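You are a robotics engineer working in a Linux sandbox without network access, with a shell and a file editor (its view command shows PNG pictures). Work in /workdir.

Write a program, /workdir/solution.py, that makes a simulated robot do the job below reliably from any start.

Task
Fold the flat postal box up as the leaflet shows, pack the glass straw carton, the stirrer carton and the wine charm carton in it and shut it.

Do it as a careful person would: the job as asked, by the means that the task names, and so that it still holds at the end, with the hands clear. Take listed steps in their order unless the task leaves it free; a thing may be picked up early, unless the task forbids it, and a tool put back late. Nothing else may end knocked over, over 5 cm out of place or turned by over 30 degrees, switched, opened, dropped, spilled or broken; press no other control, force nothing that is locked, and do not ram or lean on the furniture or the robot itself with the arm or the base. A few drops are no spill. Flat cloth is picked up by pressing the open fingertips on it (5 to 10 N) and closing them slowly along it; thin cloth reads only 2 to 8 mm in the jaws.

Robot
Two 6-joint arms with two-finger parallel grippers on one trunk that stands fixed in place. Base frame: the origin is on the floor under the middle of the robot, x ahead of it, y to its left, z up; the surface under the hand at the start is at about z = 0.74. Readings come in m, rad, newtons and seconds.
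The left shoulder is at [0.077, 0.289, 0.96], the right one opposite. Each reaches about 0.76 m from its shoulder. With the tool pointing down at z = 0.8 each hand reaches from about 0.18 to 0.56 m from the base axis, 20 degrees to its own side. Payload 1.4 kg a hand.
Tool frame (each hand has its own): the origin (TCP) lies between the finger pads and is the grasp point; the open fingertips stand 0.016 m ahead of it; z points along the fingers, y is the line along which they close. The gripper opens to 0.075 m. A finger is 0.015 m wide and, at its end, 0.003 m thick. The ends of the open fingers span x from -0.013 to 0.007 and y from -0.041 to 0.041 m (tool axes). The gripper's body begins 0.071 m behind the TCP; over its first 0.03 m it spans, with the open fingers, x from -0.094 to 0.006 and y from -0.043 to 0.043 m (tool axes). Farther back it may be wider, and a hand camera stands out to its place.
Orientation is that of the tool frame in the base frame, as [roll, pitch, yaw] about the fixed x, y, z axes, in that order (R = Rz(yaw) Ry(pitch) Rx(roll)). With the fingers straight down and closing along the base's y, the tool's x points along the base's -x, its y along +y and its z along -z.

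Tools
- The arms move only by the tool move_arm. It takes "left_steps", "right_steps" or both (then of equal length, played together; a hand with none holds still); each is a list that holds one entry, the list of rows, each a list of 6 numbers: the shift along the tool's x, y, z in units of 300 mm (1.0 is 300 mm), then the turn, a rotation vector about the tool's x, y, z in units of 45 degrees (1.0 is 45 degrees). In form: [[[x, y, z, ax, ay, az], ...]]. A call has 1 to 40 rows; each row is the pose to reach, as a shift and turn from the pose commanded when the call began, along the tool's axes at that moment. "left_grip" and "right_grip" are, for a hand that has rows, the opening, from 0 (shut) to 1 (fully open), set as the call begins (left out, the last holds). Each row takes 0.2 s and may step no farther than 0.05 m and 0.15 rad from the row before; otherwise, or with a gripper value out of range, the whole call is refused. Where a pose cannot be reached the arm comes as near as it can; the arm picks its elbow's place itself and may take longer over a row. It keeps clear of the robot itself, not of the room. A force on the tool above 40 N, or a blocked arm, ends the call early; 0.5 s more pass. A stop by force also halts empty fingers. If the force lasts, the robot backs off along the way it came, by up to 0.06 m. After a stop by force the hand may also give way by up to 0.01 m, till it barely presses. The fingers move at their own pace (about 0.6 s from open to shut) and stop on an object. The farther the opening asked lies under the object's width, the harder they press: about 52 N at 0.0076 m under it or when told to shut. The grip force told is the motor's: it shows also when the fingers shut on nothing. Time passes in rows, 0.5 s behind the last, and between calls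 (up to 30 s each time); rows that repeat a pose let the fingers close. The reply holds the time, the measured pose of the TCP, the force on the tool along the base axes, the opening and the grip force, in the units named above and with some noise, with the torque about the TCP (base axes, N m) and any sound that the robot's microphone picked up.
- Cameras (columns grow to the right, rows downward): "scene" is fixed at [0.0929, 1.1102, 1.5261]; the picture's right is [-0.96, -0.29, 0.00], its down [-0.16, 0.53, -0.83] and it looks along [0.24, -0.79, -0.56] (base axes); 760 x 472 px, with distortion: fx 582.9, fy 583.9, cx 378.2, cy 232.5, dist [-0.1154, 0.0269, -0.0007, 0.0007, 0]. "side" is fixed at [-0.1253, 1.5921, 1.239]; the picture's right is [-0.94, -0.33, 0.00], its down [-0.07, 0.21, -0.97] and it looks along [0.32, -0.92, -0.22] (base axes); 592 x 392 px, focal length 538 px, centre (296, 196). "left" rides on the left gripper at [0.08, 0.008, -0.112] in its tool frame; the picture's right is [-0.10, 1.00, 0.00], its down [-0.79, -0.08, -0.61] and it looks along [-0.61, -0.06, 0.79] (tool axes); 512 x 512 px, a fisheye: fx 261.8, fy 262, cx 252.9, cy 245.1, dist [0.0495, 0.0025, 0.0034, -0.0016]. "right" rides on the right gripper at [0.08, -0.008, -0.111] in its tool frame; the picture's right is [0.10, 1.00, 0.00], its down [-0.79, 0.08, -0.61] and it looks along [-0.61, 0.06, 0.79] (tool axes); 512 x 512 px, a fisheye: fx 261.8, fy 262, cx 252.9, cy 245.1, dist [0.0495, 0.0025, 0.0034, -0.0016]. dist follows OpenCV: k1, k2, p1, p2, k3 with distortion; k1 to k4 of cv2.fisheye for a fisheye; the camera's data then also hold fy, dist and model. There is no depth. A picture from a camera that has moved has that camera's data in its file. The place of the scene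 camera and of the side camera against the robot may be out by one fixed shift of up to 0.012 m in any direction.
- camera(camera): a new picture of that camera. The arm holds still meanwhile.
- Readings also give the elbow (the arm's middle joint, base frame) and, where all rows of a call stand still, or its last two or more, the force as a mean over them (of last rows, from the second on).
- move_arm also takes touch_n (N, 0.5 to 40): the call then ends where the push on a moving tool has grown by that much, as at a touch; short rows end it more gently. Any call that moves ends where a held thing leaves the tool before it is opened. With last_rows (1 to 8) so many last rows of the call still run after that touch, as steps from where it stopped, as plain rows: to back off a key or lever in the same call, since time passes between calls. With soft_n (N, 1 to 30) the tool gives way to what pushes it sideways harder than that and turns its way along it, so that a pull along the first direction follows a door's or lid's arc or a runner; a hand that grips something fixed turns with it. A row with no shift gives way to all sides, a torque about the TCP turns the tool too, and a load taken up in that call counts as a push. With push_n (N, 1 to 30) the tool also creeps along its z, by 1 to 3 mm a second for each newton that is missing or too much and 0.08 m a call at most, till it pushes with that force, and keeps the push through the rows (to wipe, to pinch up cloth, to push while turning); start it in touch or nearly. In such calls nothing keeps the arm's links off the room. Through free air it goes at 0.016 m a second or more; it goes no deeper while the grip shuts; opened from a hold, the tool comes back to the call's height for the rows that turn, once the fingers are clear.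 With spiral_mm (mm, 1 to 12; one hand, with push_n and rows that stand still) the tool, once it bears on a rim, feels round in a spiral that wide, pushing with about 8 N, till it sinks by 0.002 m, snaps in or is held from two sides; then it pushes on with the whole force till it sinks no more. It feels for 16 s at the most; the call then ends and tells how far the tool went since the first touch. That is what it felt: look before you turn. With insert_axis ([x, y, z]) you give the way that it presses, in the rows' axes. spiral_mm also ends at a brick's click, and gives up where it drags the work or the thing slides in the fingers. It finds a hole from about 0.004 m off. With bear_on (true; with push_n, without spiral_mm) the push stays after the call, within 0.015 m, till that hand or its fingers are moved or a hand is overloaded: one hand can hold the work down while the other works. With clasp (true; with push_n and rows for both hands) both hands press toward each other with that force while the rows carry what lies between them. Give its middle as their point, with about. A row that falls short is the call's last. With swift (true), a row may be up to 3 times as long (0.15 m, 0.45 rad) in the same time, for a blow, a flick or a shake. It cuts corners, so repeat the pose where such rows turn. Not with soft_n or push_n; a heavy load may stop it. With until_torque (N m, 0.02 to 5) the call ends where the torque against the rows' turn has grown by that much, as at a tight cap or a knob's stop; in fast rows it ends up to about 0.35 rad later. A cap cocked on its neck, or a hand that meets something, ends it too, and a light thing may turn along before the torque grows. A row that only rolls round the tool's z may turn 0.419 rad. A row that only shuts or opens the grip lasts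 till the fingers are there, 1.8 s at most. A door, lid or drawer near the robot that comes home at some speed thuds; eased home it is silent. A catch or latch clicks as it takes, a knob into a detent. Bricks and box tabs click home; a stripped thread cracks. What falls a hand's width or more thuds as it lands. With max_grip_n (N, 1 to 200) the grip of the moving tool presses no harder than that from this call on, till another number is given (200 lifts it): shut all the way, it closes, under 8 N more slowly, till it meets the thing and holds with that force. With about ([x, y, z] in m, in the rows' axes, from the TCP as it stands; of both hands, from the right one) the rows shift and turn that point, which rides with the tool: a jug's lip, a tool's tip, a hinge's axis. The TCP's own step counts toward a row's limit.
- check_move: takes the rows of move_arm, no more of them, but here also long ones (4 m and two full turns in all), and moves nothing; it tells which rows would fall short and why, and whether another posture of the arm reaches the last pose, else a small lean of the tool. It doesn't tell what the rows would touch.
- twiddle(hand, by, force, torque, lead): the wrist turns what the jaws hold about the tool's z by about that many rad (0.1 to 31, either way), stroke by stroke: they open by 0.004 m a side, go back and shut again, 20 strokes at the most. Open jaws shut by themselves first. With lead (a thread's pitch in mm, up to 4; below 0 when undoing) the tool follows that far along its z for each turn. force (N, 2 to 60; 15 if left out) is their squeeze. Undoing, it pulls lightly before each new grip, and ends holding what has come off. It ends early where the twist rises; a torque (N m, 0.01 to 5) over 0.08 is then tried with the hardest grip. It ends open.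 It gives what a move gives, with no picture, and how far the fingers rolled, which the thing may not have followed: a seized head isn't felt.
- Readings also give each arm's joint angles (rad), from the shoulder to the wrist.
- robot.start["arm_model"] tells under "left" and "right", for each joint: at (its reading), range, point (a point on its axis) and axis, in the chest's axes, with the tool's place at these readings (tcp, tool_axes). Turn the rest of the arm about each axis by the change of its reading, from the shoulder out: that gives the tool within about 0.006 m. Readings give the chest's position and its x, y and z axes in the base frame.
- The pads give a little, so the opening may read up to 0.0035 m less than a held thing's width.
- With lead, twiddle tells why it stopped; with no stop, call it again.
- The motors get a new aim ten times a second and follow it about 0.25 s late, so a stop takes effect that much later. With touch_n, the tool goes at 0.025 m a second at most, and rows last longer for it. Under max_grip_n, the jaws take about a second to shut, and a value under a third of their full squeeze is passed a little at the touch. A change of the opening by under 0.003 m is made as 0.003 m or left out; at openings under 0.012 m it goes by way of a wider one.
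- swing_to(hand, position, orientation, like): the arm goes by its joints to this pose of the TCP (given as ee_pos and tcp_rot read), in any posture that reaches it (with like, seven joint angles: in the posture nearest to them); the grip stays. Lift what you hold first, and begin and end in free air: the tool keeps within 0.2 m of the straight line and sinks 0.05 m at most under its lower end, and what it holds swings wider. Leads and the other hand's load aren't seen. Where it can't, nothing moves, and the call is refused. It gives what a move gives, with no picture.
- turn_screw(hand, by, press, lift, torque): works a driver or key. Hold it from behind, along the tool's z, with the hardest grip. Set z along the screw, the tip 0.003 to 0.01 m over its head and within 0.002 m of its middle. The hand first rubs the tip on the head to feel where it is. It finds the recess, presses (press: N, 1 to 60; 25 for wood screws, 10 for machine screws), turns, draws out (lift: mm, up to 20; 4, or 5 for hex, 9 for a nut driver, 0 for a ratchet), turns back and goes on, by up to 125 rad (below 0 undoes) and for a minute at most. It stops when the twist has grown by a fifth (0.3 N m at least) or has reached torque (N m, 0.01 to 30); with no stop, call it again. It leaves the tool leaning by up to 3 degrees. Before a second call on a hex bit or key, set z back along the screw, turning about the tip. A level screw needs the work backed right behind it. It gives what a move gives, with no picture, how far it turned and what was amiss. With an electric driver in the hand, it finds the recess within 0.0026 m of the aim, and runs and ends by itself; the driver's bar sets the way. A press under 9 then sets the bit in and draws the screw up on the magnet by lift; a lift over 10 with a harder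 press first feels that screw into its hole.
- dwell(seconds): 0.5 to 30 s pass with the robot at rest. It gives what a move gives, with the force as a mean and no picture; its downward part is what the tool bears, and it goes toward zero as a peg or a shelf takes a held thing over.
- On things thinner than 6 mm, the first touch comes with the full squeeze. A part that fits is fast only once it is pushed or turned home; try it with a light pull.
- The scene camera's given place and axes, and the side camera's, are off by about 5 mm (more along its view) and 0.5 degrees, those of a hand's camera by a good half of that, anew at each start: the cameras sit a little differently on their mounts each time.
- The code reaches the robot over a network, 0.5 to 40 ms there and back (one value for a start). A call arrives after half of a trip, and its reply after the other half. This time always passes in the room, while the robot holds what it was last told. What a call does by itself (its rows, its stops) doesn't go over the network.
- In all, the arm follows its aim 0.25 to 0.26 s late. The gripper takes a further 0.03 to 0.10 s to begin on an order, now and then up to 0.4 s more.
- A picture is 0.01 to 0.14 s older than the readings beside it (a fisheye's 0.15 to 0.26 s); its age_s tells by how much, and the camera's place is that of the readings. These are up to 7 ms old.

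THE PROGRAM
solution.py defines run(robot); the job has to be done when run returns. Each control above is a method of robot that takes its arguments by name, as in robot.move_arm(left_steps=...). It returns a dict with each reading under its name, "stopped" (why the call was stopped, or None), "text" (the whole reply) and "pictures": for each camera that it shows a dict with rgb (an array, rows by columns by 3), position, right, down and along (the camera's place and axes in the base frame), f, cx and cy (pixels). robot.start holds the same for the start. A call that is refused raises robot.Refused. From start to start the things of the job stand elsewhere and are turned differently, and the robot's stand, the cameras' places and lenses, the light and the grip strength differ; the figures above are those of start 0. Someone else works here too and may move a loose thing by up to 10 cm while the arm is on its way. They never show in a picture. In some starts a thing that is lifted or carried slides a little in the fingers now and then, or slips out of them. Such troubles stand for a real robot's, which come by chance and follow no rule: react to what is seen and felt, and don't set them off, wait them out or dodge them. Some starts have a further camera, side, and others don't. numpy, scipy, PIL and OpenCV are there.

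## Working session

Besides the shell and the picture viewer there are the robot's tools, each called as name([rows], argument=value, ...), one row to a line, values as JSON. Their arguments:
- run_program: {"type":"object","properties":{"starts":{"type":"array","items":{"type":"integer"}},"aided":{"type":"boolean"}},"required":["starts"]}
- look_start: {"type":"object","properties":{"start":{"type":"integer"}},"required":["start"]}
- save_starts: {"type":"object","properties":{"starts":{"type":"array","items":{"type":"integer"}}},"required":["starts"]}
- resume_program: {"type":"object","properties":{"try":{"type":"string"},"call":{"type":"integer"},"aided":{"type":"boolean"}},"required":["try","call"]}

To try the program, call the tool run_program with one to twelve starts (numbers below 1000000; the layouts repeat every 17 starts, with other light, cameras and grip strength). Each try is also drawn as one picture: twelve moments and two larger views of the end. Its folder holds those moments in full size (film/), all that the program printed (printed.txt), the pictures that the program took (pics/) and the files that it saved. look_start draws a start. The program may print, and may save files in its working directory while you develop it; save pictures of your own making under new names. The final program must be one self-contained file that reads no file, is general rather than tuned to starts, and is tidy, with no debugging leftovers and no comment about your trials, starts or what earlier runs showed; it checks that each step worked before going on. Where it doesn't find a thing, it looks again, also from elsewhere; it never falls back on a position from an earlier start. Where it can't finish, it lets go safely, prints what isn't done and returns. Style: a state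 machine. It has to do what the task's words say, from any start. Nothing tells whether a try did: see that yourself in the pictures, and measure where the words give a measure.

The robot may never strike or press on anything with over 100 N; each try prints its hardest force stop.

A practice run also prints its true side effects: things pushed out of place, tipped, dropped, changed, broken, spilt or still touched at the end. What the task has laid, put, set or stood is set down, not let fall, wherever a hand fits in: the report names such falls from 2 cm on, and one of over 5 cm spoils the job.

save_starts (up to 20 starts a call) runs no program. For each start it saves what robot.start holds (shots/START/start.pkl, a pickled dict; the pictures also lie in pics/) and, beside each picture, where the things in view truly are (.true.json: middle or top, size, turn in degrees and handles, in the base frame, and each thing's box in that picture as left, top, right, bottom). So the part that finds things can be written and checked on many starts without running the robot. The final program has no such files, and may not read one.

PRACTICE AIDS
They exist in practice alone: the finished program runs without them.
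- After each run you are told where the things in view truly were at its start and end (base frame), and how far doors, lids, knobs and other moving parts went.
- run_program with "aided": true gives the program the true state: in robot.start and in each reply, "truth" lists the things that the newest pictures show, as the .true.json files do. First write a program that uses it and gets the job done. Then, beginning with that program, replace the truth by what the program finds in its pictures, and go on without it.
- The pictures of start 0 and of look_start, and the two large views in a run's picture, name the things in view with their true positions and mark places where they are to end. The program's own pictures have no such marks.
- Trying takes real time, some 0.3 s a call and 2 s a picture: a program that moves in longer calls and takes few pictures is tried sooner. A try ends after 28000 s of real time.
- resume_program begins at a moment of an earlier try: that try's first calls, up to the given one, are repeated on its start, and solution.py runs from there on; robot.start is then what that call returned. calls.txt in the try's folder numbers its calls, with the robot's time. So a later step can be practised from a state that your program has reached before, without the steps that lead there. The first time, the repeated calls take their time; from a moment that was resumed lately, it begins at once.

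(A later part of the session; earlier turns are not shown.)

```bash
cd /workdir/dev; sed -n 1,290p plan.py
```

```text
# ---- choosing how the hands stand for a fold
OTHER={'left':'right','right':'left'}
_z=np.r_[np.linspace(0.0145,-0.005,20),np.linspace(-0.007,-0.055,21)]
SHUT_FINGERS=np.array([(x,s*np.interp(-z,[-0.015,0,0.02,0.04,0.057],[0.003,0.0048,0.010,0.017,0.024]),z) for z in _z
                       for x in (0.0065,np.interp(-z,[-0.015,0.04],[-0.005,-0.05])) for s in (1,-1)])
TIP=np.array([0,0,0.015])
def hinge(name,ang):
    """point on the crease, and the panel's outward direction, inward normal and crease axis"""
    _,pt,ax,_=PANELS[name]; T=panel_poses(ang)[name]; a=np.array([*ax,0.])
    return app(T,[*pt,CARD/2]),T[:3,:3]@np.cross(UP,a),T[:3,2],T[:3,:3]@a
def against(name,ang,spot,R,force=0.):
    """the shut fingers touch the outer face of a panel, their tip behind `spot` of the blank"""
    T=panel_poses(ang)[name]; X=(SHUT_FINGERS-TIP)@R.T; Y=X@T[:3,:3]+[*spot,0]; outline=np.array(PANELS[name][3])
    on=((Y[:,:2]>=outline.min(0))&(Y[:,:2]<=outline.max(0))).all(1)
    tip=app(T,[*spot,-Y[on,2].max()]); tip[2]=max(tip[2],-X[:,2].min())
    return Way(tip,R,T[:3,2]*force)
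def grab(R,inward):
    """how well the fingertips meet the edge of card that lies flat: 1 is best, below 0 they ride over it"""
    X=(SHUT_FINGERS-TIP)@R.T; z=X[:,2]-X[:,2].min(); far=X@inward; lead=far[z<0.0035].max()
    first=z[(far>lead-0.0003)&(z<0.0035)].min(); hang=far[z<0.02].max()-lead
    return 1-first/0.0012-max(hang-0.002,0)/0.004
def bite(R,inward,gap):
    """how far the fingertips get under an edge that stands `gap` above the table"""
    X=(SHUT_FINGERS-TIP)@R.T; z=X[:,2]-X[:,2].min(); far=X@inward
    return far[z<max(gap-0.005,0.001)].max()-far[(z>gap-0.001)&(z<gap+0.008)].max()
def leans(azimuth,turns=(0,-25,25,-50,50),tilts=(32,42)):
    return [(lean(azimuth+t,k,r),-abs(t)/250) for t,k,r in product(turns,tilts,range(-135,181,45))]
def sweep_leans(azimuth,gap):
    options=[(R,m,bite(R,rz(azimuth)[:,0],min(gap,0.016))) for R,m in leans(azimuth,(0,-30,30,-60,60),(8,20,32,42))]
    return [(R,m+min(b,0.004)*100) for R,m,b in options if b>0.0005]
def edge_leans(azimuth):
    """ways to hold the shut fingers against an edge that is pushed toward `azimuth`"""
    inward=rz(azimuth)[:,0]; out=[]
    for side,tilt,roll in product((0,-15,15,-28,28,-40,40),(0,4,8),range(-165,181,15)):
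        R=rz(azimuth)@ry(-tilt)@rx(side)@rz(roll)@DOWN; g=grab(R,inward)
        if g>0.3: out.append((R,0.6*g-abs(side)/150))
    return out
def stances(world,options,touch,enough=10):
    """the best few of the options (merit, hand, steps) that leave room"""
    out=[]
    for merit,h,steps,*key in sorted(options,key=lambda o:-o[0]):
        if sum(c.room>0.012 and c.hand==h for c in out)>=enough*2: continue
        c=Stance(world,h,steps(),merit,touch); c.key=key and key[0]
        if c.room>0.003: out.append(c)
    return out
class Stance:
    """one way for a hand to do a step: its path, the room that it leaves and how good it is otherwise"""
    def __init__(s,world,h,steps,merit=0.,touch=()):
        s.hand,s.merit,s.ways,s.balls,s.room=h,merit,[],[],1.
        s.angles=[]
        for way,opening,ang in steps:
            s.angles.append(ang); w=way.within(world.B); q,m=ik(h,w.T); s.ways.append(w); s.room=min(s.room,m*0.1)
            if s.room<0: return
            P=balls(h,q,opening); s.balls.append(P); g=gaps(P,world.panels(ang)+world.things)
            g[:FINGERS]=gaps(P[:FINGERS],world.panels(ang,touch)+world.things)+0.004
            if np.linalg.norm(w.F)>6:
                q=q+jac(h,q).T@np.r_[w.F,np.cross(w.R@w.at,w.F)]/STIFF; s.balls.append(balls(h,q,opening))
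                s.room=min(s.room,0.1*min((q-LIM[:,0]).min(),(LIM[:,1]-q).min()))
            s.room=min(s.room,g.min(),gaps(P,SLAB).min()-0.015,(P[:,2]-RADII)[FINGERS:].min()-TABLE)
    def score(s,room=1.): return min(s.room,room,0.02)*50+s.merit-(5 if min(s.room,room)<0.003 else 0)
def strength(h,w,direction=-UP):
    """the push that the soft joints give before the command runs too far ahead of the hand"""
    J=jac(h,ik(h,w.T)[0])[:3]
    return 0.1/np.linalg.norm(J@(J.T@direction/STIFF))
def holders(world,h,spots,states,force):
    out=[]; yaw=heading(world.B); shoulder=np.array([0.06,0.3*SIDE[h]])
    for (u,v),merit in spots:
        x,y=app(world.B,[u,v,0])[:2]-shoulder; radial=np.degrees(np.arctan2(y,x))-yaw
        for turn,tilt,roll in [(0,0,r) for r in (0,-60,60)]+[(t,k,r) for t in (-90,-45,0,45,90) for k in (18,35) for r in (0,-t or 90)]:
            way=Way([u,v,0.001],lean(radial+turn,tilt,roll))
            c=Stance(world,h,[(way,0,a) for a in states],merit-tilt/200-abs(roll+turn)/600,touch=world.lying())
            if c.room>0:
                w=c.ways[0]; f=min(force,strength(h,w)); c.merit+=2*(f/force-1); c.force=f; q=ik(h,w.T)[0]
                c.balls=[c.balls[0],balls(h,q+jac(h,q)[:3].T@(-UP*f)/STIFF,0)]; out.append(c)
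    return out
def best(cands): return max(cands,key=Stance.score)
def best_pair(workers,holders_of,line=None):
    top,pick=-99,None; cache={}
    ranked=sorted(workers,key=Stance.score,reverse=True)
    for w in [c for h in SIDE for c in [c for c in ranked if c.hand==h][:40]]:
        h=OTHER[w.hand]
        if h not in cache: cache[h]=sorted(holders_of(h),key=Stance.score,reverse=True)
        for c in cache[h]:
            if w.score()+c.score()<=top: break
            off=0 if line is None else abs((w.ways[3].p-c.ways[0].p)@line)
            if w.score()+c.score()-off*60<=top: continue
            room=min(apart(P,Q) for P in w.balls for Q in c.balls)-0.02; sc=w.score()+c.score(room)-off*60
            if sc>top: top,pick,c.spare=sc,(w,c),room
    return pick,top
def heading(B): return np.degrees(np.arctan2(B[1,0],B[0,0]))
class World:
    def __init__(s,B,ang={},things=()): s.B,s.ang,s.things,s.cache=B,dict(ang),list(things),{}
    def panels(s,ang={},skip=()):
        ang={**s.ang,**ang}; key=(s.B.tobytes(),tuple(ang.items()),tuple(skip))
        if key not in s.cache:
            if len(s.cache)>500: s.cache.clear()
            s.cache[key]=panel_blocks(s.B,ang,skip)
        return s.cache[key]
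    def lying(s): return [n for n,T in panel_poses(s.ang).items() if T[2,2]>0.99]

FAMILY={'L':('L','lf','lb'),'R':('R','rf','rb'),'I':('F','T','I'),'lw':('lw',),'rw':('rw',),'P':('B','D','P')}
# the middle of the free edge, how far the hand may stand aside of it, the force that folds the panel there, the middle of the panel that is held down
EDGE={'L':((0,0.1548),0.05,3.8,(0,0)),'R':((0,-0.1548),0.05,3.8,(0,0)),'lw':((0.218,0.142),0.018,4.5,(0.218,0)),'rw':((0.218,-0.142),0.018,4.5,(0.218,0)),'P':((0.318,0),0.045,5.5,(0.195,0))}
def spots_for(name):
    e,aside,force,m=EDGE[name]; _,out,_,axis=hinge(name,{}); out,axis=out[:2],axis[:2]
    deep=(-0.015,0,0.015) if name=='P' else (-0.02,0,0.03)
    return [e+axis*aside*k for k in (0,-1,1)],[(m+axis*aside*k+out*d,3*d) for k in (0,-1,1) for d in deep],force
LIFT=(0,3,6,9,12,16,20,25,30,36)
def side_spots(name):
    s=1 if name=='L' else -1
    return [((u,s*v),3*v-abs(u)*1.5) for u in (-0.11,-0.05,0,0.05,0.11) for v in (-0.04,-0.01,0.02)]
def pad_leans(inward):
    """ways to set one pad of the open jaws against an edge that lies flat: axes, the pad's lowest point, merit"""
    az=np.degrees(np.arctan2(inward[1],inward[0])); out=[]
    for side,turn,roll in product((0,-10,10,-20,20,-30,30),(0,-12,12),(90,-90)):
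        R=rz(az+turn)@ry(-4)@rx(side)@rz(roll)@DOWN; y=-np.sign(R[:,1]@inward)*0.0375
        x=0.001 if side==0 else min((-0.005,0.007),key=lambda x:R[2,0]*x)
        if side==turn==0 or side and R[:,0]@inward*np.sign(x)>0.1: out.append((R,np.array([x,y,0.015]),-abs(side)/60))
    return out
LID=[{'B':0.68*a,'D':min(0.4*a,11+0.1*a)} for a in (0,2,4,7,10,14,19,25,32,40)]
def edge_lifts(world,name):
    """raise a panel that lies flat by the friction of a pad that pushes on its edge"""
    out=hinge(name,{})[1]; push=10.
    if name=='I':
        spots=[(-0.188,v) for v in (0,-0.02,0.02)]; stages=[({'F':a,'T':min(a*0.7,11),'I':min(a*0.62,10)},min(a*0.2,2.)) for a in (0,1.2,2.5,5,8,12,17,23,30)]
        holds=[((u,v),-abs(v)*3-u) for u in (-0.04,0,0.04) for v in (-0.02,0,0.02)]; push=10.
    elif name=='P':
        spots=[(0.318,v) for v in (0,-0.04,0.04)]; stages=[({'B':a,'D':min(a*0.75,9),'P':min(a*0.2,2)},min(a*0.12,1.4)) for a in (0,0.7,1.5,3,5,8,12,17,23,30)]
        holds=[((u,v),-abs(v)*3+u) for u in (-0.04,-0.02,0,0.02) for v in (-0.04,0,0.04)]; push=5.
    else:
        spots,holds,force=spots_for(name); stages=[({name:a},force*min(a/12.7,1)) for a in (0,6,13,22,30,38,46,54)]
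    def steps(spot,R,at):
        way=lambda ang,F:Way(app(panel_poses(ang)[name],[*spot,0]),R,F,at); first=way({},(0,0,0))
        yield first.shifted(out*0.014+UP*0.05),0.075,{}
        yield first.shifted(out*0.014+UP*0.002),0.075,{}
        for ang,force in stages:
            _,d,n,_=hinge(name,ang); yield way(ang,n*force-d*push*np.interp(d[2],[0.6,0.9],[1,0.3])),0.075,ang
    options=[(m-0.1*(k>0),h,partial(steps,p,R,at)) for R,at,m in pad_leans(-out) for h in SIDE for k,p in enumerate(spots)]
    return best_pair(stances(world,options,FAMILY[name]+('floor','D')),lambda h:holders(world,h,holds,[{},stages[-1][0]],max(10,1.4*push)),world.B[:3,:3]@hinge(name,{})[3])
def behind(name,ang,spot,R,force):
    """the shut fingers touch a rising panel from outside, their tips 12 mm below its free edge"""
    T=panel_poses(ang)[name]; _,d,n,_=hinge(name,ang); out=hinge(name,{})[1]
    depth,push=(0.028,-0.5) if name=='P' else (0.014,0) if name=='D' else (0.014,5)
    if d@out<0: return against(name,ang,np.array(spot)-out[:2]*depth,R,force)
    edge=app(T,[*spot,0]); X=(SHUT_FINGERS-TIP)@R.T; z=max(edge[2]-depth,0)-X[:,2].min(); below=edge[2]-z-X[:,2]
    need=np.where(below>=0,-below*(d@out)/max(d[2],0.05)-X@out,-1); k=need.argmax()
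    return Way(edge+out*need[k]+UP*(z-edge[2])+X[k],R,n*force-d*np.interp(d[2],[0.35,0.8],[push,0]),TIP+R.T@X[k])
def fold_steps(name,spot,R,rest,stages):
    """get behind the free edge of a panel that rests at the angles `rest`, and push it through the stages"""
    out=hinge(name,{})[1]; total=lambda ang:sum(ang.values())
    first=behind(name,rest,spot,R,0); under=(app(panel_poses(rest)[name],[*spot,0])-app(first.T,TIP))@out; back=out*(under+0.014) if total(rest)<90 else -hinge(name,rest)[2]*0.015
    yield first.shifted(back+UP*0.05),0,{}
    yield first.shifted(back),0,{}
    yield first.shifted(0,first.F*0.8),0,rest
    for ang,force in stages:
        if total(ang)>total(rest)+5: yield behind(name,ang,spot,R,force*min((total(ang)-total(rest))/14,1)),0,ang
def sweeps(world,name):
    rest={name:world.ang.get(name,0)}; spots,holds,force=spots_for(name); _,out,_,axis=hinge(name,{})
    stages=[({name:a},force) for a in (20,30,42,55,68,82,96,110,124,136)]
    if name in 'LR': stages+=[({name:143},11),({name:149},20)]; holds=side_spots(name)
    else:
        stages=stages[:-1] if name=='P' else stages+[({name:a},force) for a in (148,158,166)]
        holds=[(np.array(EDGE[name][3])+axis[:2]*a-out[:2]*d,-3*d) for a in (-0.06,-0.03,0,0.03) for d in ((0,0.02) if name=='P' else (0,0.02,0.045))]
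    options=[(m-0.1*(k>0),h,partial(fold_steps,name,p,R,rest,stages)) for R,m in sweep_leans(np.degrees(np.arctan2(-out[1],-out[0])),app(panel_poses(rest)[name],[*spots[0],0])[2]) for h in SIDE for k,p in enumerate(spots)]
    return best_pair(stances(world,options,FAMILY[name]+('D',)),lambda h:holders(world,h,holds,[{},stages[-1][0]],16))
def lid_raises(world):
    """take the lid by a wing and stand the back wall up"""
    def steps(name,flip,lead,lag,top):
        s=1 if name=='lw' else -1; rest=world.ang.get('B',0); spot=(0.196,s*0.128); ang=dict(world.ang)
        first=pinch(name,ang,spot,s*lead,flip); yield first.shifted(-first.R[:,2]*0.045),0.03,{}
        yield first,0.03,{}
        for t in np.linspace(0,1,8):
            ang={name:ang[name],'B':rest+(top-rest)*t,'D':max(world.ang.get('D',0)*(1-t),min(50*t,7))}; w=pinch(name,ang,spot,s*(lead+(lag-lead)*t),flip); _,d,n,_=hinge('B',ang)
            yield w.shifted(0,n*min(20*t,3)+d*1.5),0.003,ang
        ang={**ang,'B':top*0.62,'D':0}; last=pinch(name,ang,spot,s*(lead+lag)/2,flip); yield last,0.026,ang
        yield last.shifted(-last.R[:,2]*0.045),0.026,ang
    options=[((top-86)/30-abs(lead-lag)/100,h,partial(steps,name,flip,lead,lag,top)) for h in SIDE for name in ('lw','rw') for flip in (1,-1)
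             for top in (86,70,55) for lead in (0,-25) for lag in (-10,-25,-40,-55)]
    spots=[((u,v),-abs(v)*3) for u in (-0.03,0) for v in (-0.05,0,0.05)]
    return best_pair(stances(world,options,('lw','rw')),lambda h:holders(world,h,spots,[{},{'B':86,'D':7}],12))
def panel_sets(world,name,target):
    """pinch a wing or the flap and bend it back to an angle"""
    def steps(spot,slant,flip):
        first=pinch(name,world.ang,spot,slant,flip); last=pinch(name,{**world.ang,name:target},spot,slant,flip)
        yield first.shifted(-first.R[:,2]*0.045),0.03,{}
        yield first,0.03,{}
        yield last,0.003,{name:target}
        yield last,0.02,{name:target}
        yield last.shifted(-last.R[:,2]*0.045),0.02,{name:target}
    spots=[(0.308,v) for v in (0,-0.04,0.04)] if name=='P' else [(u,0.131 if name=='lw' else -0.131) for u in (0.2,0.215)]
    options=[(-abs(slant)/100,h,partial(steps,p,slant,flip)) for h in SIDE for p in spots for flip in (1,-1) for slant in (0,-20,20,-40,40)]
    spots=[((u,v),-abs(v)*3) for u in (-0.03,0) for v in (-0.05,0,0.05)]
    return best_pair(stances(world,options,(name,)),lambda h:holders(world,h,spots,[{}],10))
TUCK=((50,23),(56,32),(64,37),(72,41),(80,45),(87,50),(90,55),(90,61),(90,66))
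def wing_squeezes(world):
    """both hands press the wings in and carry the lid down between them"""
    def steps(name,R):
        s=1 if name=='lw' else -1; spot=(0.238,s*0.127); rest={k:world.ang[k] for k in ('B','D',name)}; out=np.array([0,s,0.])
        first=against(name,rest,spot,R)
        yield first.shifted(out*0.03+UP*0.03),0,{}
        yield first.shifted(out*0.015),0,{}
        yield first,0,{}
        for ang in [{**rest,name:a} for a in np.linspace(rest[name],102,4)[1:]]+[{'B':b,'D':d,name:102} for b,d in TUCK]:
            w=against(name,ang,spot,R); yield w.shifted(0,hinge(name,ang)[2]*np.interp(ang[name],[rest[name],102],[1,4.5])-hinge('B',ang)[1]*1.7*(ang['D']!=rest['D'])),0,ang
        yield w.shifted(out*0.03+UP*0.02),0,{**ang,name:88}
    def hand(name,h):
        options=[(m,h,partial(steps,name,R)) for R,m in leans(-90 if name=='lw' else 90,(0,-25,25,-50,50),(25,35,45))]
        return sorted(stances(world,options,(name,)),key=Stance.score,reverse=True)[:8]
    pairs=[(a,c) for h in SIDE for a,c in product(hand('lw',h),hand('rw',OTHER[h]))]
    if not pairs: return None,-99
    def score(p):
        p[1].spare=min(apart(P,Q) for P,Q in zip(p[0].balls,p[1].balls))-0.02
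        return p[0].score()+p[1].score(p[1].spare)
    pick=max(pairs,key=score); return pick,score(pick)
def lid_shuts(world):
    rest={k:world.ang[k] for k in 'BD'}
    stages=[({'B':b,'D':d},2.) for b,d in ((55,9),(66,11),(78,13),(87,16),(88,26),(88,36),(88,46),(88,56),(88,64),(88,71),(88,76),(88,81),(89,85),(90,89))]
    options=[(m-abs(v)*3,h,partial(fold_steps,'D',(0.2745,v),R,rest,stages)) for R,m in sweep_leans(180,0.02) for h in SIDE for v in (0,-0.04,0.04)]
    return best_pair(stances(world,options,('D','P')),lambda h:rim_holders(world,h,[{'B':85,'D':30}],10))
def rim_holders(world,h,states,force,vs=(-0.06,0,0.06)):
    out=[]
    for v,az,tilt,roll in product(vs,(-90,-45,0,45,90),(20,35,48),range(0,360,45)):
        R=rz(az)@ry(-tilt)@rz(roll-az)@DOWN
        c=Stance(world,h,[(Way([-0.0725,v,0.057],R),0,a) for a in states],-tilt/200-abs(v)*3,('F','T','I','lf','rf')); c.force=force
        if c.room>0: out.append(c)
    return out
def ear_turns(world,name):
    """pinch an ear from above and turn it in about its crease"""
    side=PANELS[name][0]; s=1 if side=='L' else -1; f=-1 if name[1]=='f' else 1; rest=world.ang.get(name,0)
    def steps(reach,slant,flip,start,top):
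        way=lambda lean,a:pinch(name,{side:lean,name:a},(f*(0.0732+reach),s*0.149),s*f*(90+slant),flip)
        first,last=way(world.ang[side],start),way(90.5,top*0.6); first.R=way(90.5,start).R
        yield first.shifted(-first.R[:,2]*0.038),0.03,{}
        yield first,0.03,{}
        for a in np.linspace(start,top,8): yield way(90.5,a),0.003,{side:90,name:a}
        yield last,0.02,{side:90,name:top*0.6}
        yield last.shifted(-last.R[:,2]*0.038),0.026,{side:90,name:top*0.6}
    def spare(reach,slant,flip):
        w=pinch(name,{side:90,name:161},(f*(0.0732+reach),s*0.149),s*f*(90+slant),flip); P=app(w.T,SHUT_FINGERS+np.sign(SHUT_FINGERS[:,1:2])*[0,0.0015,0])
        return 0.1-np.abs(P[P[:,2]<0.057,1]).max()
    options=[(-abs(slant)/100-abs(reach-0.044)*10+(top-156)/30-lag/100,h,partial(steps,reach,slant,flip,rest+lag,top))
             for h in SIDE for top in (161,) for lag in (0,18) for reach in (0.044,0.05) for slant in (0,-15,15,-28,28,-40,40) for flip in (1,-1) if spare(reach,slant,flip)>0.002]
    spots=[((u,v),-abs(v)-abs(u)) for u in (-0.165,-0.105,-0.05,0,0.05,0.105,0.17) for v in (-0.065,0,0.065) if ('I' if u<-0.08 else 'D' if u>0.08 else 'floor') in world.lying()]
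    return best_pair(stances(world,options,(name,side)),lambda h:holders(world,h,spots,[{},{name:130}],12)+(rim_holders(world,h,[{}],12) if world.ang.get('T',0)>70 else []))
ROLL=[(12,4,3),(22,8,7),(32,10,9),(44,10,9),(56,9,8),(68,8,7),(80,8,7),(90,12,10)]
# the inner fingertip's place from the front crease, the tool's tilt, the opening, the hinges T and I, the push down and the push on the front wall
DIE=[(0.024,0.091,22,0.066,28,12,0),(0.036,0.080,22,0.066,47,12,0),(0.043,0.068,22,0.066,66,12,0),(0.046,0.056,22,0.060,80,14,0),
     (0.0455,0.046,17,0.051,86,22,3),(0.0435,0.035,11,0.047,88,36,7),(0.041,0.023,5,0.043,90,46,9),(0.0385,0.012,0,0.04,90,52,9)]
def front_rolls(world):
    """sweep the front wall up with shut fingers, then roll the inner wall over it between the opened jaws"""
    rest={k:world.ang.get(k,0) for k in 'FTI'}; crease=np.array([-0.0766,0,CARD/2])
    def steps(v,roll,side):
        axes=lambda tilt:ry(-tilt)@rx(side)@rz(roll)@DOWN
        yield from fold_steps('I',(-0.188,v),axes(26),rest,[(dict(zip('FTI',a)),3.2) for a in ROLL])
        for u,z,tilt,opening,top,inner,back in DIE:
            R=axes(tilt); ang={'F':90,'T':top,'I':inner}; p=crease+[u,v,z]
            at=TIP+[0,np.sign(R[0,1])*opening/2,0]; outer=p-R@(at-TIP)*2; back=np.array([back,0.,0])
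            yield Way(p,R,hinge('I',ang)[2]*6.5+back,at,np.cross(outer-p,back)),opening,ang
    options=[(-abs(v)*6-abs(side)/100,h,partial(steps,v,roll,side)) for h in SIDE for v in (0,-0.025,0.025) for roll in (90,-90) for side in (0,-15,15,-30,30)]
    spots=[((u,v),-abs(v)*3-u*3) for u in (0.03,0.055) for v in (-0.05,-0.025,0,0.025,0.05)]
    return best_pair(stances(world,options,('F','T','I','lf','rf','floor')),lambda h:holders(world,h,spots,[{},{'F':90,'T':45,'I':45}],15))
def pinch(name,ang,spot,slant,flip):
    """the jaws hold a panel by its faces; the fingers point at its crease, turned by `slant` in its plane"""
    _,d,n,_=hinge(name,ang); z=rotvec(n*np.radians(slant))@-d
    return Way(app(panel_poses(ang)[name],[*spot,CARD/2]),frame(z,np.cross(n*flip,z)),at=np.zeros(3))
def blend(B0,B1,t):
    turn=(heading(B1)-heading(B0)+180)%360-180
    return pose(B0[:3,3]+(B1[:3,3]-B0[:3,3])*t,rz(heading(B0)+turn*t))
def slides(world,goal,walls):
    """take the box by a wall and slide it to the goal"""
    out=[]
    for name,h,u,slant,flip in product(walls,SIDE,(0,-0.03,0.03),(0,-25,25),(1,-1)):
        w=wall_grip(name,u,slant,flip) if name=='F' else pinch(name,world.ang,(u,0.138 if name=='L' else -0.138),slant,flip)
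        back=-w.R[:,2]*0.05; touch=('F','T','I','lf','rf') if name=='F' else (name,)
        a=Stance(world,h,[(w.shifted(back),0.035,{}),(w,0.035,{})],-abs(u)*3-abs(slant)/100,touch)
        for t in np.linspace(0,1,9)[1:]:
            if a.room<0: break
            c=Stance(World(blend(world.B,goal,t),world.ang,world.things),h,[(w,0.003,{})]+[(w.shifted(back),0.035,{})]*int(t==1),0,touch)
            a.room=min(a.room,c.room); a.ways+=c.ways
        out.append(a)
    return best(out)
def top_presses(world,h,others):
    """a fingertip on the top of the front wall, clear of the hand that holds the wall shut"""
    out=[]
    for v,az,tilt,roll in product((-0.075,-0.05,0.05,0.075),range(0,360,45),(0,20,35),(0,90,180,270)):
        R=rz(az)@ry(-tilt)@rz(roll-az)@DOWN
        if tilt==0 and az: continue
        c=Stance(world,h,[(Way([-0.0725,v,0.058],R),0,{'F':90,'T':90,'I':90})],-tilt/100-abs(v)*3-0.3*(roll%180>0),('F','T','I','lf','rf'))
        if c.room>0: c.room=min(c.room,min(apart(c.balls[0],Q) for Q in others)-0.02); out.append(c)
    return best(out)
```

```bash
cd /workdir/dev; sed -n 290,430p plan.py
```

```text
    return best(out)
SHUT={'F':90,'T':85,'I':95,'L':89,'R':89,'lf':90,'rf':90,'lb':80,'rb':80}
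def wall_grip(wall,along,slant,flip):
    """the jaws on a wall of the box"""
    if wall=='F': return pinch('F',SHUT,(-0.112,along),slant,flip).shifted(np.array([0.0033,0,0]))
    return pinch(wall,SHUT,(along,0.138 if wall=='L' else -0.138),slant,flip)
def wall_holders(world,h,states,walls='FLR'):
    out=[]
    for wall,along,slant,flip in product(walls,(0,-0.04,0.04),(0,-20,20,-40,40),(1,-1)):
        w=wall_grip(wall,along,slant,flip)
        c=Stance(world,h,[(w.shifted(-w.R[:,2]*0.05),0.04,{}),(w,0.04,{})]+[(w,0.008,a) for a in states],-abs(slant)/150-abs(along)*3-0.2*(wall!='F'),('F','T','I','lf','rf') if wall=='F' else (wall,))
        if c.room>0: c.balls=c.balls[-1:]; c.force=0; out.append(c)
    return out
def tipped(B,angle):
    p=np.array([0.0766,0,CARD/2]); R=ry(angle)
    return B@pose(p-R@p,R)
def tips(world):
    """take the box by its front wall and tip it over on its back wall"""
    out=[]
    for h,v,slant,flip in product(SIDE,(0,-0.04,0.04),(0,-20,20,-40,40),(1,-1)):
        w=wall_grip('F',v,slant,flip); touch=('F','T','I','lf','rf')
        a=Stance(world,h,[(w.shifted(-w.R[:,2]*0.05),0.04,{}),(w,0.04,{})],-abs(v)*3-abs(slant)/150,touch); a.top=0
        for angle in range(15,91,15):
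            c=Stance(World(tipped(world.B,angle),{**world.ang,'B':angle},world.things),h,[(w,0.008,{})],0,touch)
            if min(a.room,c.room)<0.008: break
            a.ways+=c.ways; a.top=angle; a.merit+=0.4
        out.append(a)
    return best(out)
def lid_sweeps(world,bend=10):
    rest={k:world.ang.get(k,0) for k in 'BDP'}
    stages=[({'B':b,'D':d,'P':2},1.5) for b,d in ((2,20),(8,28),(18,28),(30,28),(42,28),(54,28),(66,28),(78,28),(89,28),(90,36))]
    options=[(m-abs(v)*3,h,partial(fold_steps,'P',(0.318,v),R,rest,stages)) for R,m in sweep_leans(180,0.02) for h in SIDE for v in (0,-0.04,0.04)]
    return best_pair(stances(world,options,('D','P')),lambda h:rim_holders(world,h,[{},stages[-1][0]],12))
def lid_turns(world,name,top=108,hold=True):
    """pinch a wing or the flap of the raised lid and turn it in about its crease"""
    rest=world.ang.get(name,0); s=-1 if name=='rw' else 1; b0=world.ang['B']
    def steps(spot,slant,flip,lag,b1):
        way=lambda b,a:pinch(name,{**world.ang,'B':b,name:a},spot,slant,flip)
        first=way(b0,rest); first.R=way(b0,rest+lag).R; done={'B':(b0+b1)/2,name:top*0.63}; last=way(done['B'],top*0.63)
        yield first.shifted(-first.R[:,2]*0.045),0.04,{}
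        yield first,0.04,{}
        for t in np.linspace(0,1,7):
            b,a=b0+(b1-b0)*t,rest+lag+(top-rest-lag)*t; yield way(b,a),0.003,{'B':b,name:a}
        yield last,0.03,done
        yield last.shifted(-last.R[:,2]*0.045),0.03,done
    if name=='P': grips=[((0.305,v),slant) for v in (0,-0.045,0.045) for slant in (0,-20,20,-40,40)]
    else: grips=[((0.218,s*0.129),slant) for slant in (0,-20,20,-40,40)]+[((0.24,s*0.127),-s*slant) for slant in (55,70)]
    options=[(-abs(slant)/200-lag/60-abs(b1-b0)/100,h,partial(steps,spot,slant,flip,lag,b1)) for h in SIDE for spot,slant in grips for flip in (1,-1) for lag in (0,15,30) for b1 in (b0,b0-18,b0+18)]
    workers=stances(world,options,(name,))
    if not hold: return (best(workers),best(workers).score()) if workers else (None,-99)
    return best_pair(workers,lambda h:rim_holders(world,h,[{}],10))
def flap_raises(world,bend=15):
    """pinch the flap and stand the back wall up"""
    b0,d0,p0=(world.ang.get(k,0) for k in 'BDP'); crease=hinge('B',{})[0]
    def steps(v,slant,flip,steep,top):
        way=lambda ang:pinch('P',ang,(0.303,v),slant,flip)
        first=way(world.ang); first.R=way({**world.ang,'P':steep-b0-d0}).R; done={'B':top*0.5,'D':d0,'P':p0}; last=way(done)
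        yield first.shifted(-first.R[:,2]*0.045),0.04,{}
        yield first,0.04,{}
        for b in np.linspace(b0,top,10):
            d=np.interp(b,[b0,b0+10,60,90],[d0,max(d0,22),max(d0,22),d0]); ang={'B':b,'D':d,'P':max(0,steep-b-d)}; w=way(ang); out=unit((w.p-crease)*[1,0,1])
            yield w.shifted(0,out*7+np.cross(out,[0,1,0])*min((b-b0)/8,1.3)),0.003,ang
        yield way({**done,'B':top*0.75}),0.003,{**done,'B':top*0.75}
        yield last,0.03,done
        yield last.shifted(-last.R[:,2]*0.045),0.03,done
    options=[(-abs(slant)/200-steep/100-abs(v)*6+(top-88)/30,h,partial(steps,v,slant,flip,steep,top)) for h in SIDE for v in (0,-0.045,0.045) for slant in (0,-20,20,-40,40) for flip in (1,-1) for steep in (35,50) for top in (88,75)]
    spots=[((u,v),-abs(v)*6) for u in (-0.03,0,0.03) for v in (-0.04,0,0.04)]
    return best_pair(stances(world,options,('P',)),lambda h:holders(world,h,spots,[{},{'B':88,'D':15}],18))
WIDTH={'L':0.0533,'R':0.0533,'lw':0.045,'rw':0.045,'P':0.045}
def jaw_way(name,along,flip,side,a,roll,w,N=0.,outer=(0,0),A=0.):
    """the inner fingertip presses the blank `a` inside of the crease; the other one stands `w` from it, raised by `roll`"""
    c,o,_,axis=hinge(name,{}); e=np.array([*EDGE[name][0],0.]); c=c+axis*((e-c)@axis+along); inner=c*[1,1,0]-o*a+UP*CARD
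    y=o*np.cos(np.radians(roll))+UP*np.sin(np.radians(roll)); z=np.cross(y,axis); z=z if z[2]<0 else -z; lift=-z*outer[1]
    z=rotvec(y*np.radians(side))@z; R=np.column_stack([np.cross(y*flip,z),y*flip,z])
    x=0.001 if side==0 else min((-0.005,0.007),key=lambda x:R[2,0]*x)
    return Way(inner,R,lift-UP*N-o*A,np.array([x,-flip*w/2,0.015]),np.cross(y*w,lift))
def jaw_path(L,a,rest,top):
    """angle of the panel, roll of the hand, opening and the lift of the outer finger"""
    def row(angle,roll):
        d,r=np.radians([angle-roll,roll]); reach=L if d<np.pi/2 else a*np.sin(r)/np.sin(d)
        w=reach*np.cos(d)+a*np.cos(r)+0.0015*np.sin(d)*(angle>0); f=0.19/reach*min((angle-rest)/13,1)
        return angle,roll,w,f*np.cos(d)*(1 if rest<2 or d>np.pi/2 else np.interp(d,[0.1,0.5],[0.7,0]))
    first=-2.4 if rest<45 else 8; margin=L*np.sin(np.radians(rest-first))-a*np.sin(np.radians(first)); out=[]
    for roll in first+np.array([0,2,4.5,7,10,13.5,17,21,25,29,33,37]):
        if roll>35: break
        out.append(row(roll+np.degrees(np.arcsin(min((margin+a*np.sin(np.radians(roll)))/L,0.94))),roll))
    angle,roll=out[-1][:2]
    if angle-roll>52:
        end=min(top,roll+np.degrees(np.arccos(-(a*np.cos(np.radians(roll))-0.006)/L)))
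        out+=[row(t,roll) for t in np.linspace(angle,end,int((end-angle)/14)+2)[1:]]
    return [r for r in out if r[0]<=top+0.1]
def jaw_lifts(world,name):
    def steps(along,flip,side):
        a=0.069-WIDTH[name]; yield jaw_way(name,along,flip,side,a,-2,0.075).shifted(UP*0.06),0.075,{}
        for t,a,roll,w in ((0,a,-2,0.075),(55,a,32,0.06),(150,0.045,32,0.015)): yield jaw_way(name,along,flip,side,a,roll,w),w,{name:t}
    out=[]
    for h,along,flip,side in product(SIDE,(0,),(1,-1),(0,-12,12,-25,25)):
        c=Stance(world,h,steps(along,flip,side),-abs(side)/100,FAMILY[name]+('floor','D')); c.key=along,flip,side
        if c.room>0: c.force=min(strength(h,c.ways[1]),25); c.merit+=c.force/10; out.append(c)
    return best(out)

TUCKS=((55,9,0),(66,11,0),(78,13,0),(87,16,0),(88,26,0),(88,36,0),(88,45,0),(88,49,0.25),(88,52,0.5),(88,55,0.75),(88,59,1),(88,65,1),(88,71,1),(88,75,1),(88,78,0.95))
def tucks(world):
    """a fingertip on the flap swings the lid over, bends the flap in and lowers it behind the front wall"""
    rest={k:world.ang[k] for k in 'BDP'}
    def steps(v,side,roll,back,front):
        def way(ang,t,f=0):
            R=ry(back-(back+front)*t)@rx(side)@rz(roll)@DOWN; w=against('P',ang,(0.299,v),R)
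            return w.shifted(0,hinge('P',ang)[2]*1.5*(1-f)-hinge('D',ang)[1]*8*f)
        first=way(rest,0); out=-hinge('P',rest)[2]
        yield first.shifted(out*0.02+UP*0.04),0,{}
        yield first.shifted(out*0.015),0,{}
        yield first,0,{}
        for b,d,f in TUCKS:
            if b+d<rest['B']+rest['D']+5: continue
            ang={'B':b,'D':max(d,rest['D']),'P':rest['P']+(107-rest['P'])*f}; yield way(ang,min((b+d-41)/100,1),min(f*4,1)),0,ang
    options=[(-abs(side)/150-abs(v)*3,h,partial(steps,v,side,roll,back,front)) for h in SIDE for v in (0,-0.03,0.03) for side in (0,-15,15,-30,30) for roll in (90,135,180,225,270) for back in (0,15) for front in ((12,22) if roll==180 else (22,30) if roll%180==90 else (25,) if roll in (135,225) else ())]
    workers=stances(world,options,('P','T','I'),40)
    for c in workers: c.ways.insert(3,c.ways[-1])
    pair=best_pair(workers,lambda h:rim_holders(world,h,[{'B':88,'D':65,'P':107}],20,(-0.08,-0.05,-0.03,0.03,0.05,0.08)),world.B[:3,1]*0.3)
    for c in workers: del c.ways[3]
    return pair

def horn_way(v,side,roll,tilt=21):
    R=ry(-tilt)@rx(side)@rz(roll)@DOWN; x=0.001 if side==0 else min((-0.005,0.007),key=lambda x:R[2,0]*x)
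    return Way([-0.0738,v,0.0555],R,at=[x,-np.sign(R[0,1])*0.0055,0.015])
def horn_shuts(world):
    rest={k:world.ang[k] for k in 'BD'}
    stages=[({'B':b,'D':d},2.) for b,d in ((44,5),(55,7),(66,9),(78,11),(87,15),(88,26),(88,36),(88,44),(88,50),(88,56),(88,62),(88,68),(88,74),(88,80),(89,85),(90,89))]
    options=[(m-abs(v)*2,h,partial(fold_steps,'D',(0.262,v),R,rest,stages)) for R,m in sweep_leans(180,0.02) for h in SIDE for v in (0,-0.03,0.03)]
    def horns(h):
        out=[]
        for v,side,roll in product((0,-0.03,0.03),(0,-15,15),(90,270)):
            c=Stance(world,h,[(horn_way(v,side,roll),0.005,{'B':88,'D':65,'P':105})],-abs(side)/100-abs(v)*2,('F','T','I','P','lf','rf')); c.force=14
            if c.room>0: out.append(c)
        return out
    workers=stances(world,options,('D','P'))
    for c in workers: c.balls=c.balls[:-2]
    return best_pair(workers,horns,world.B[:3,1]*0.2)
```

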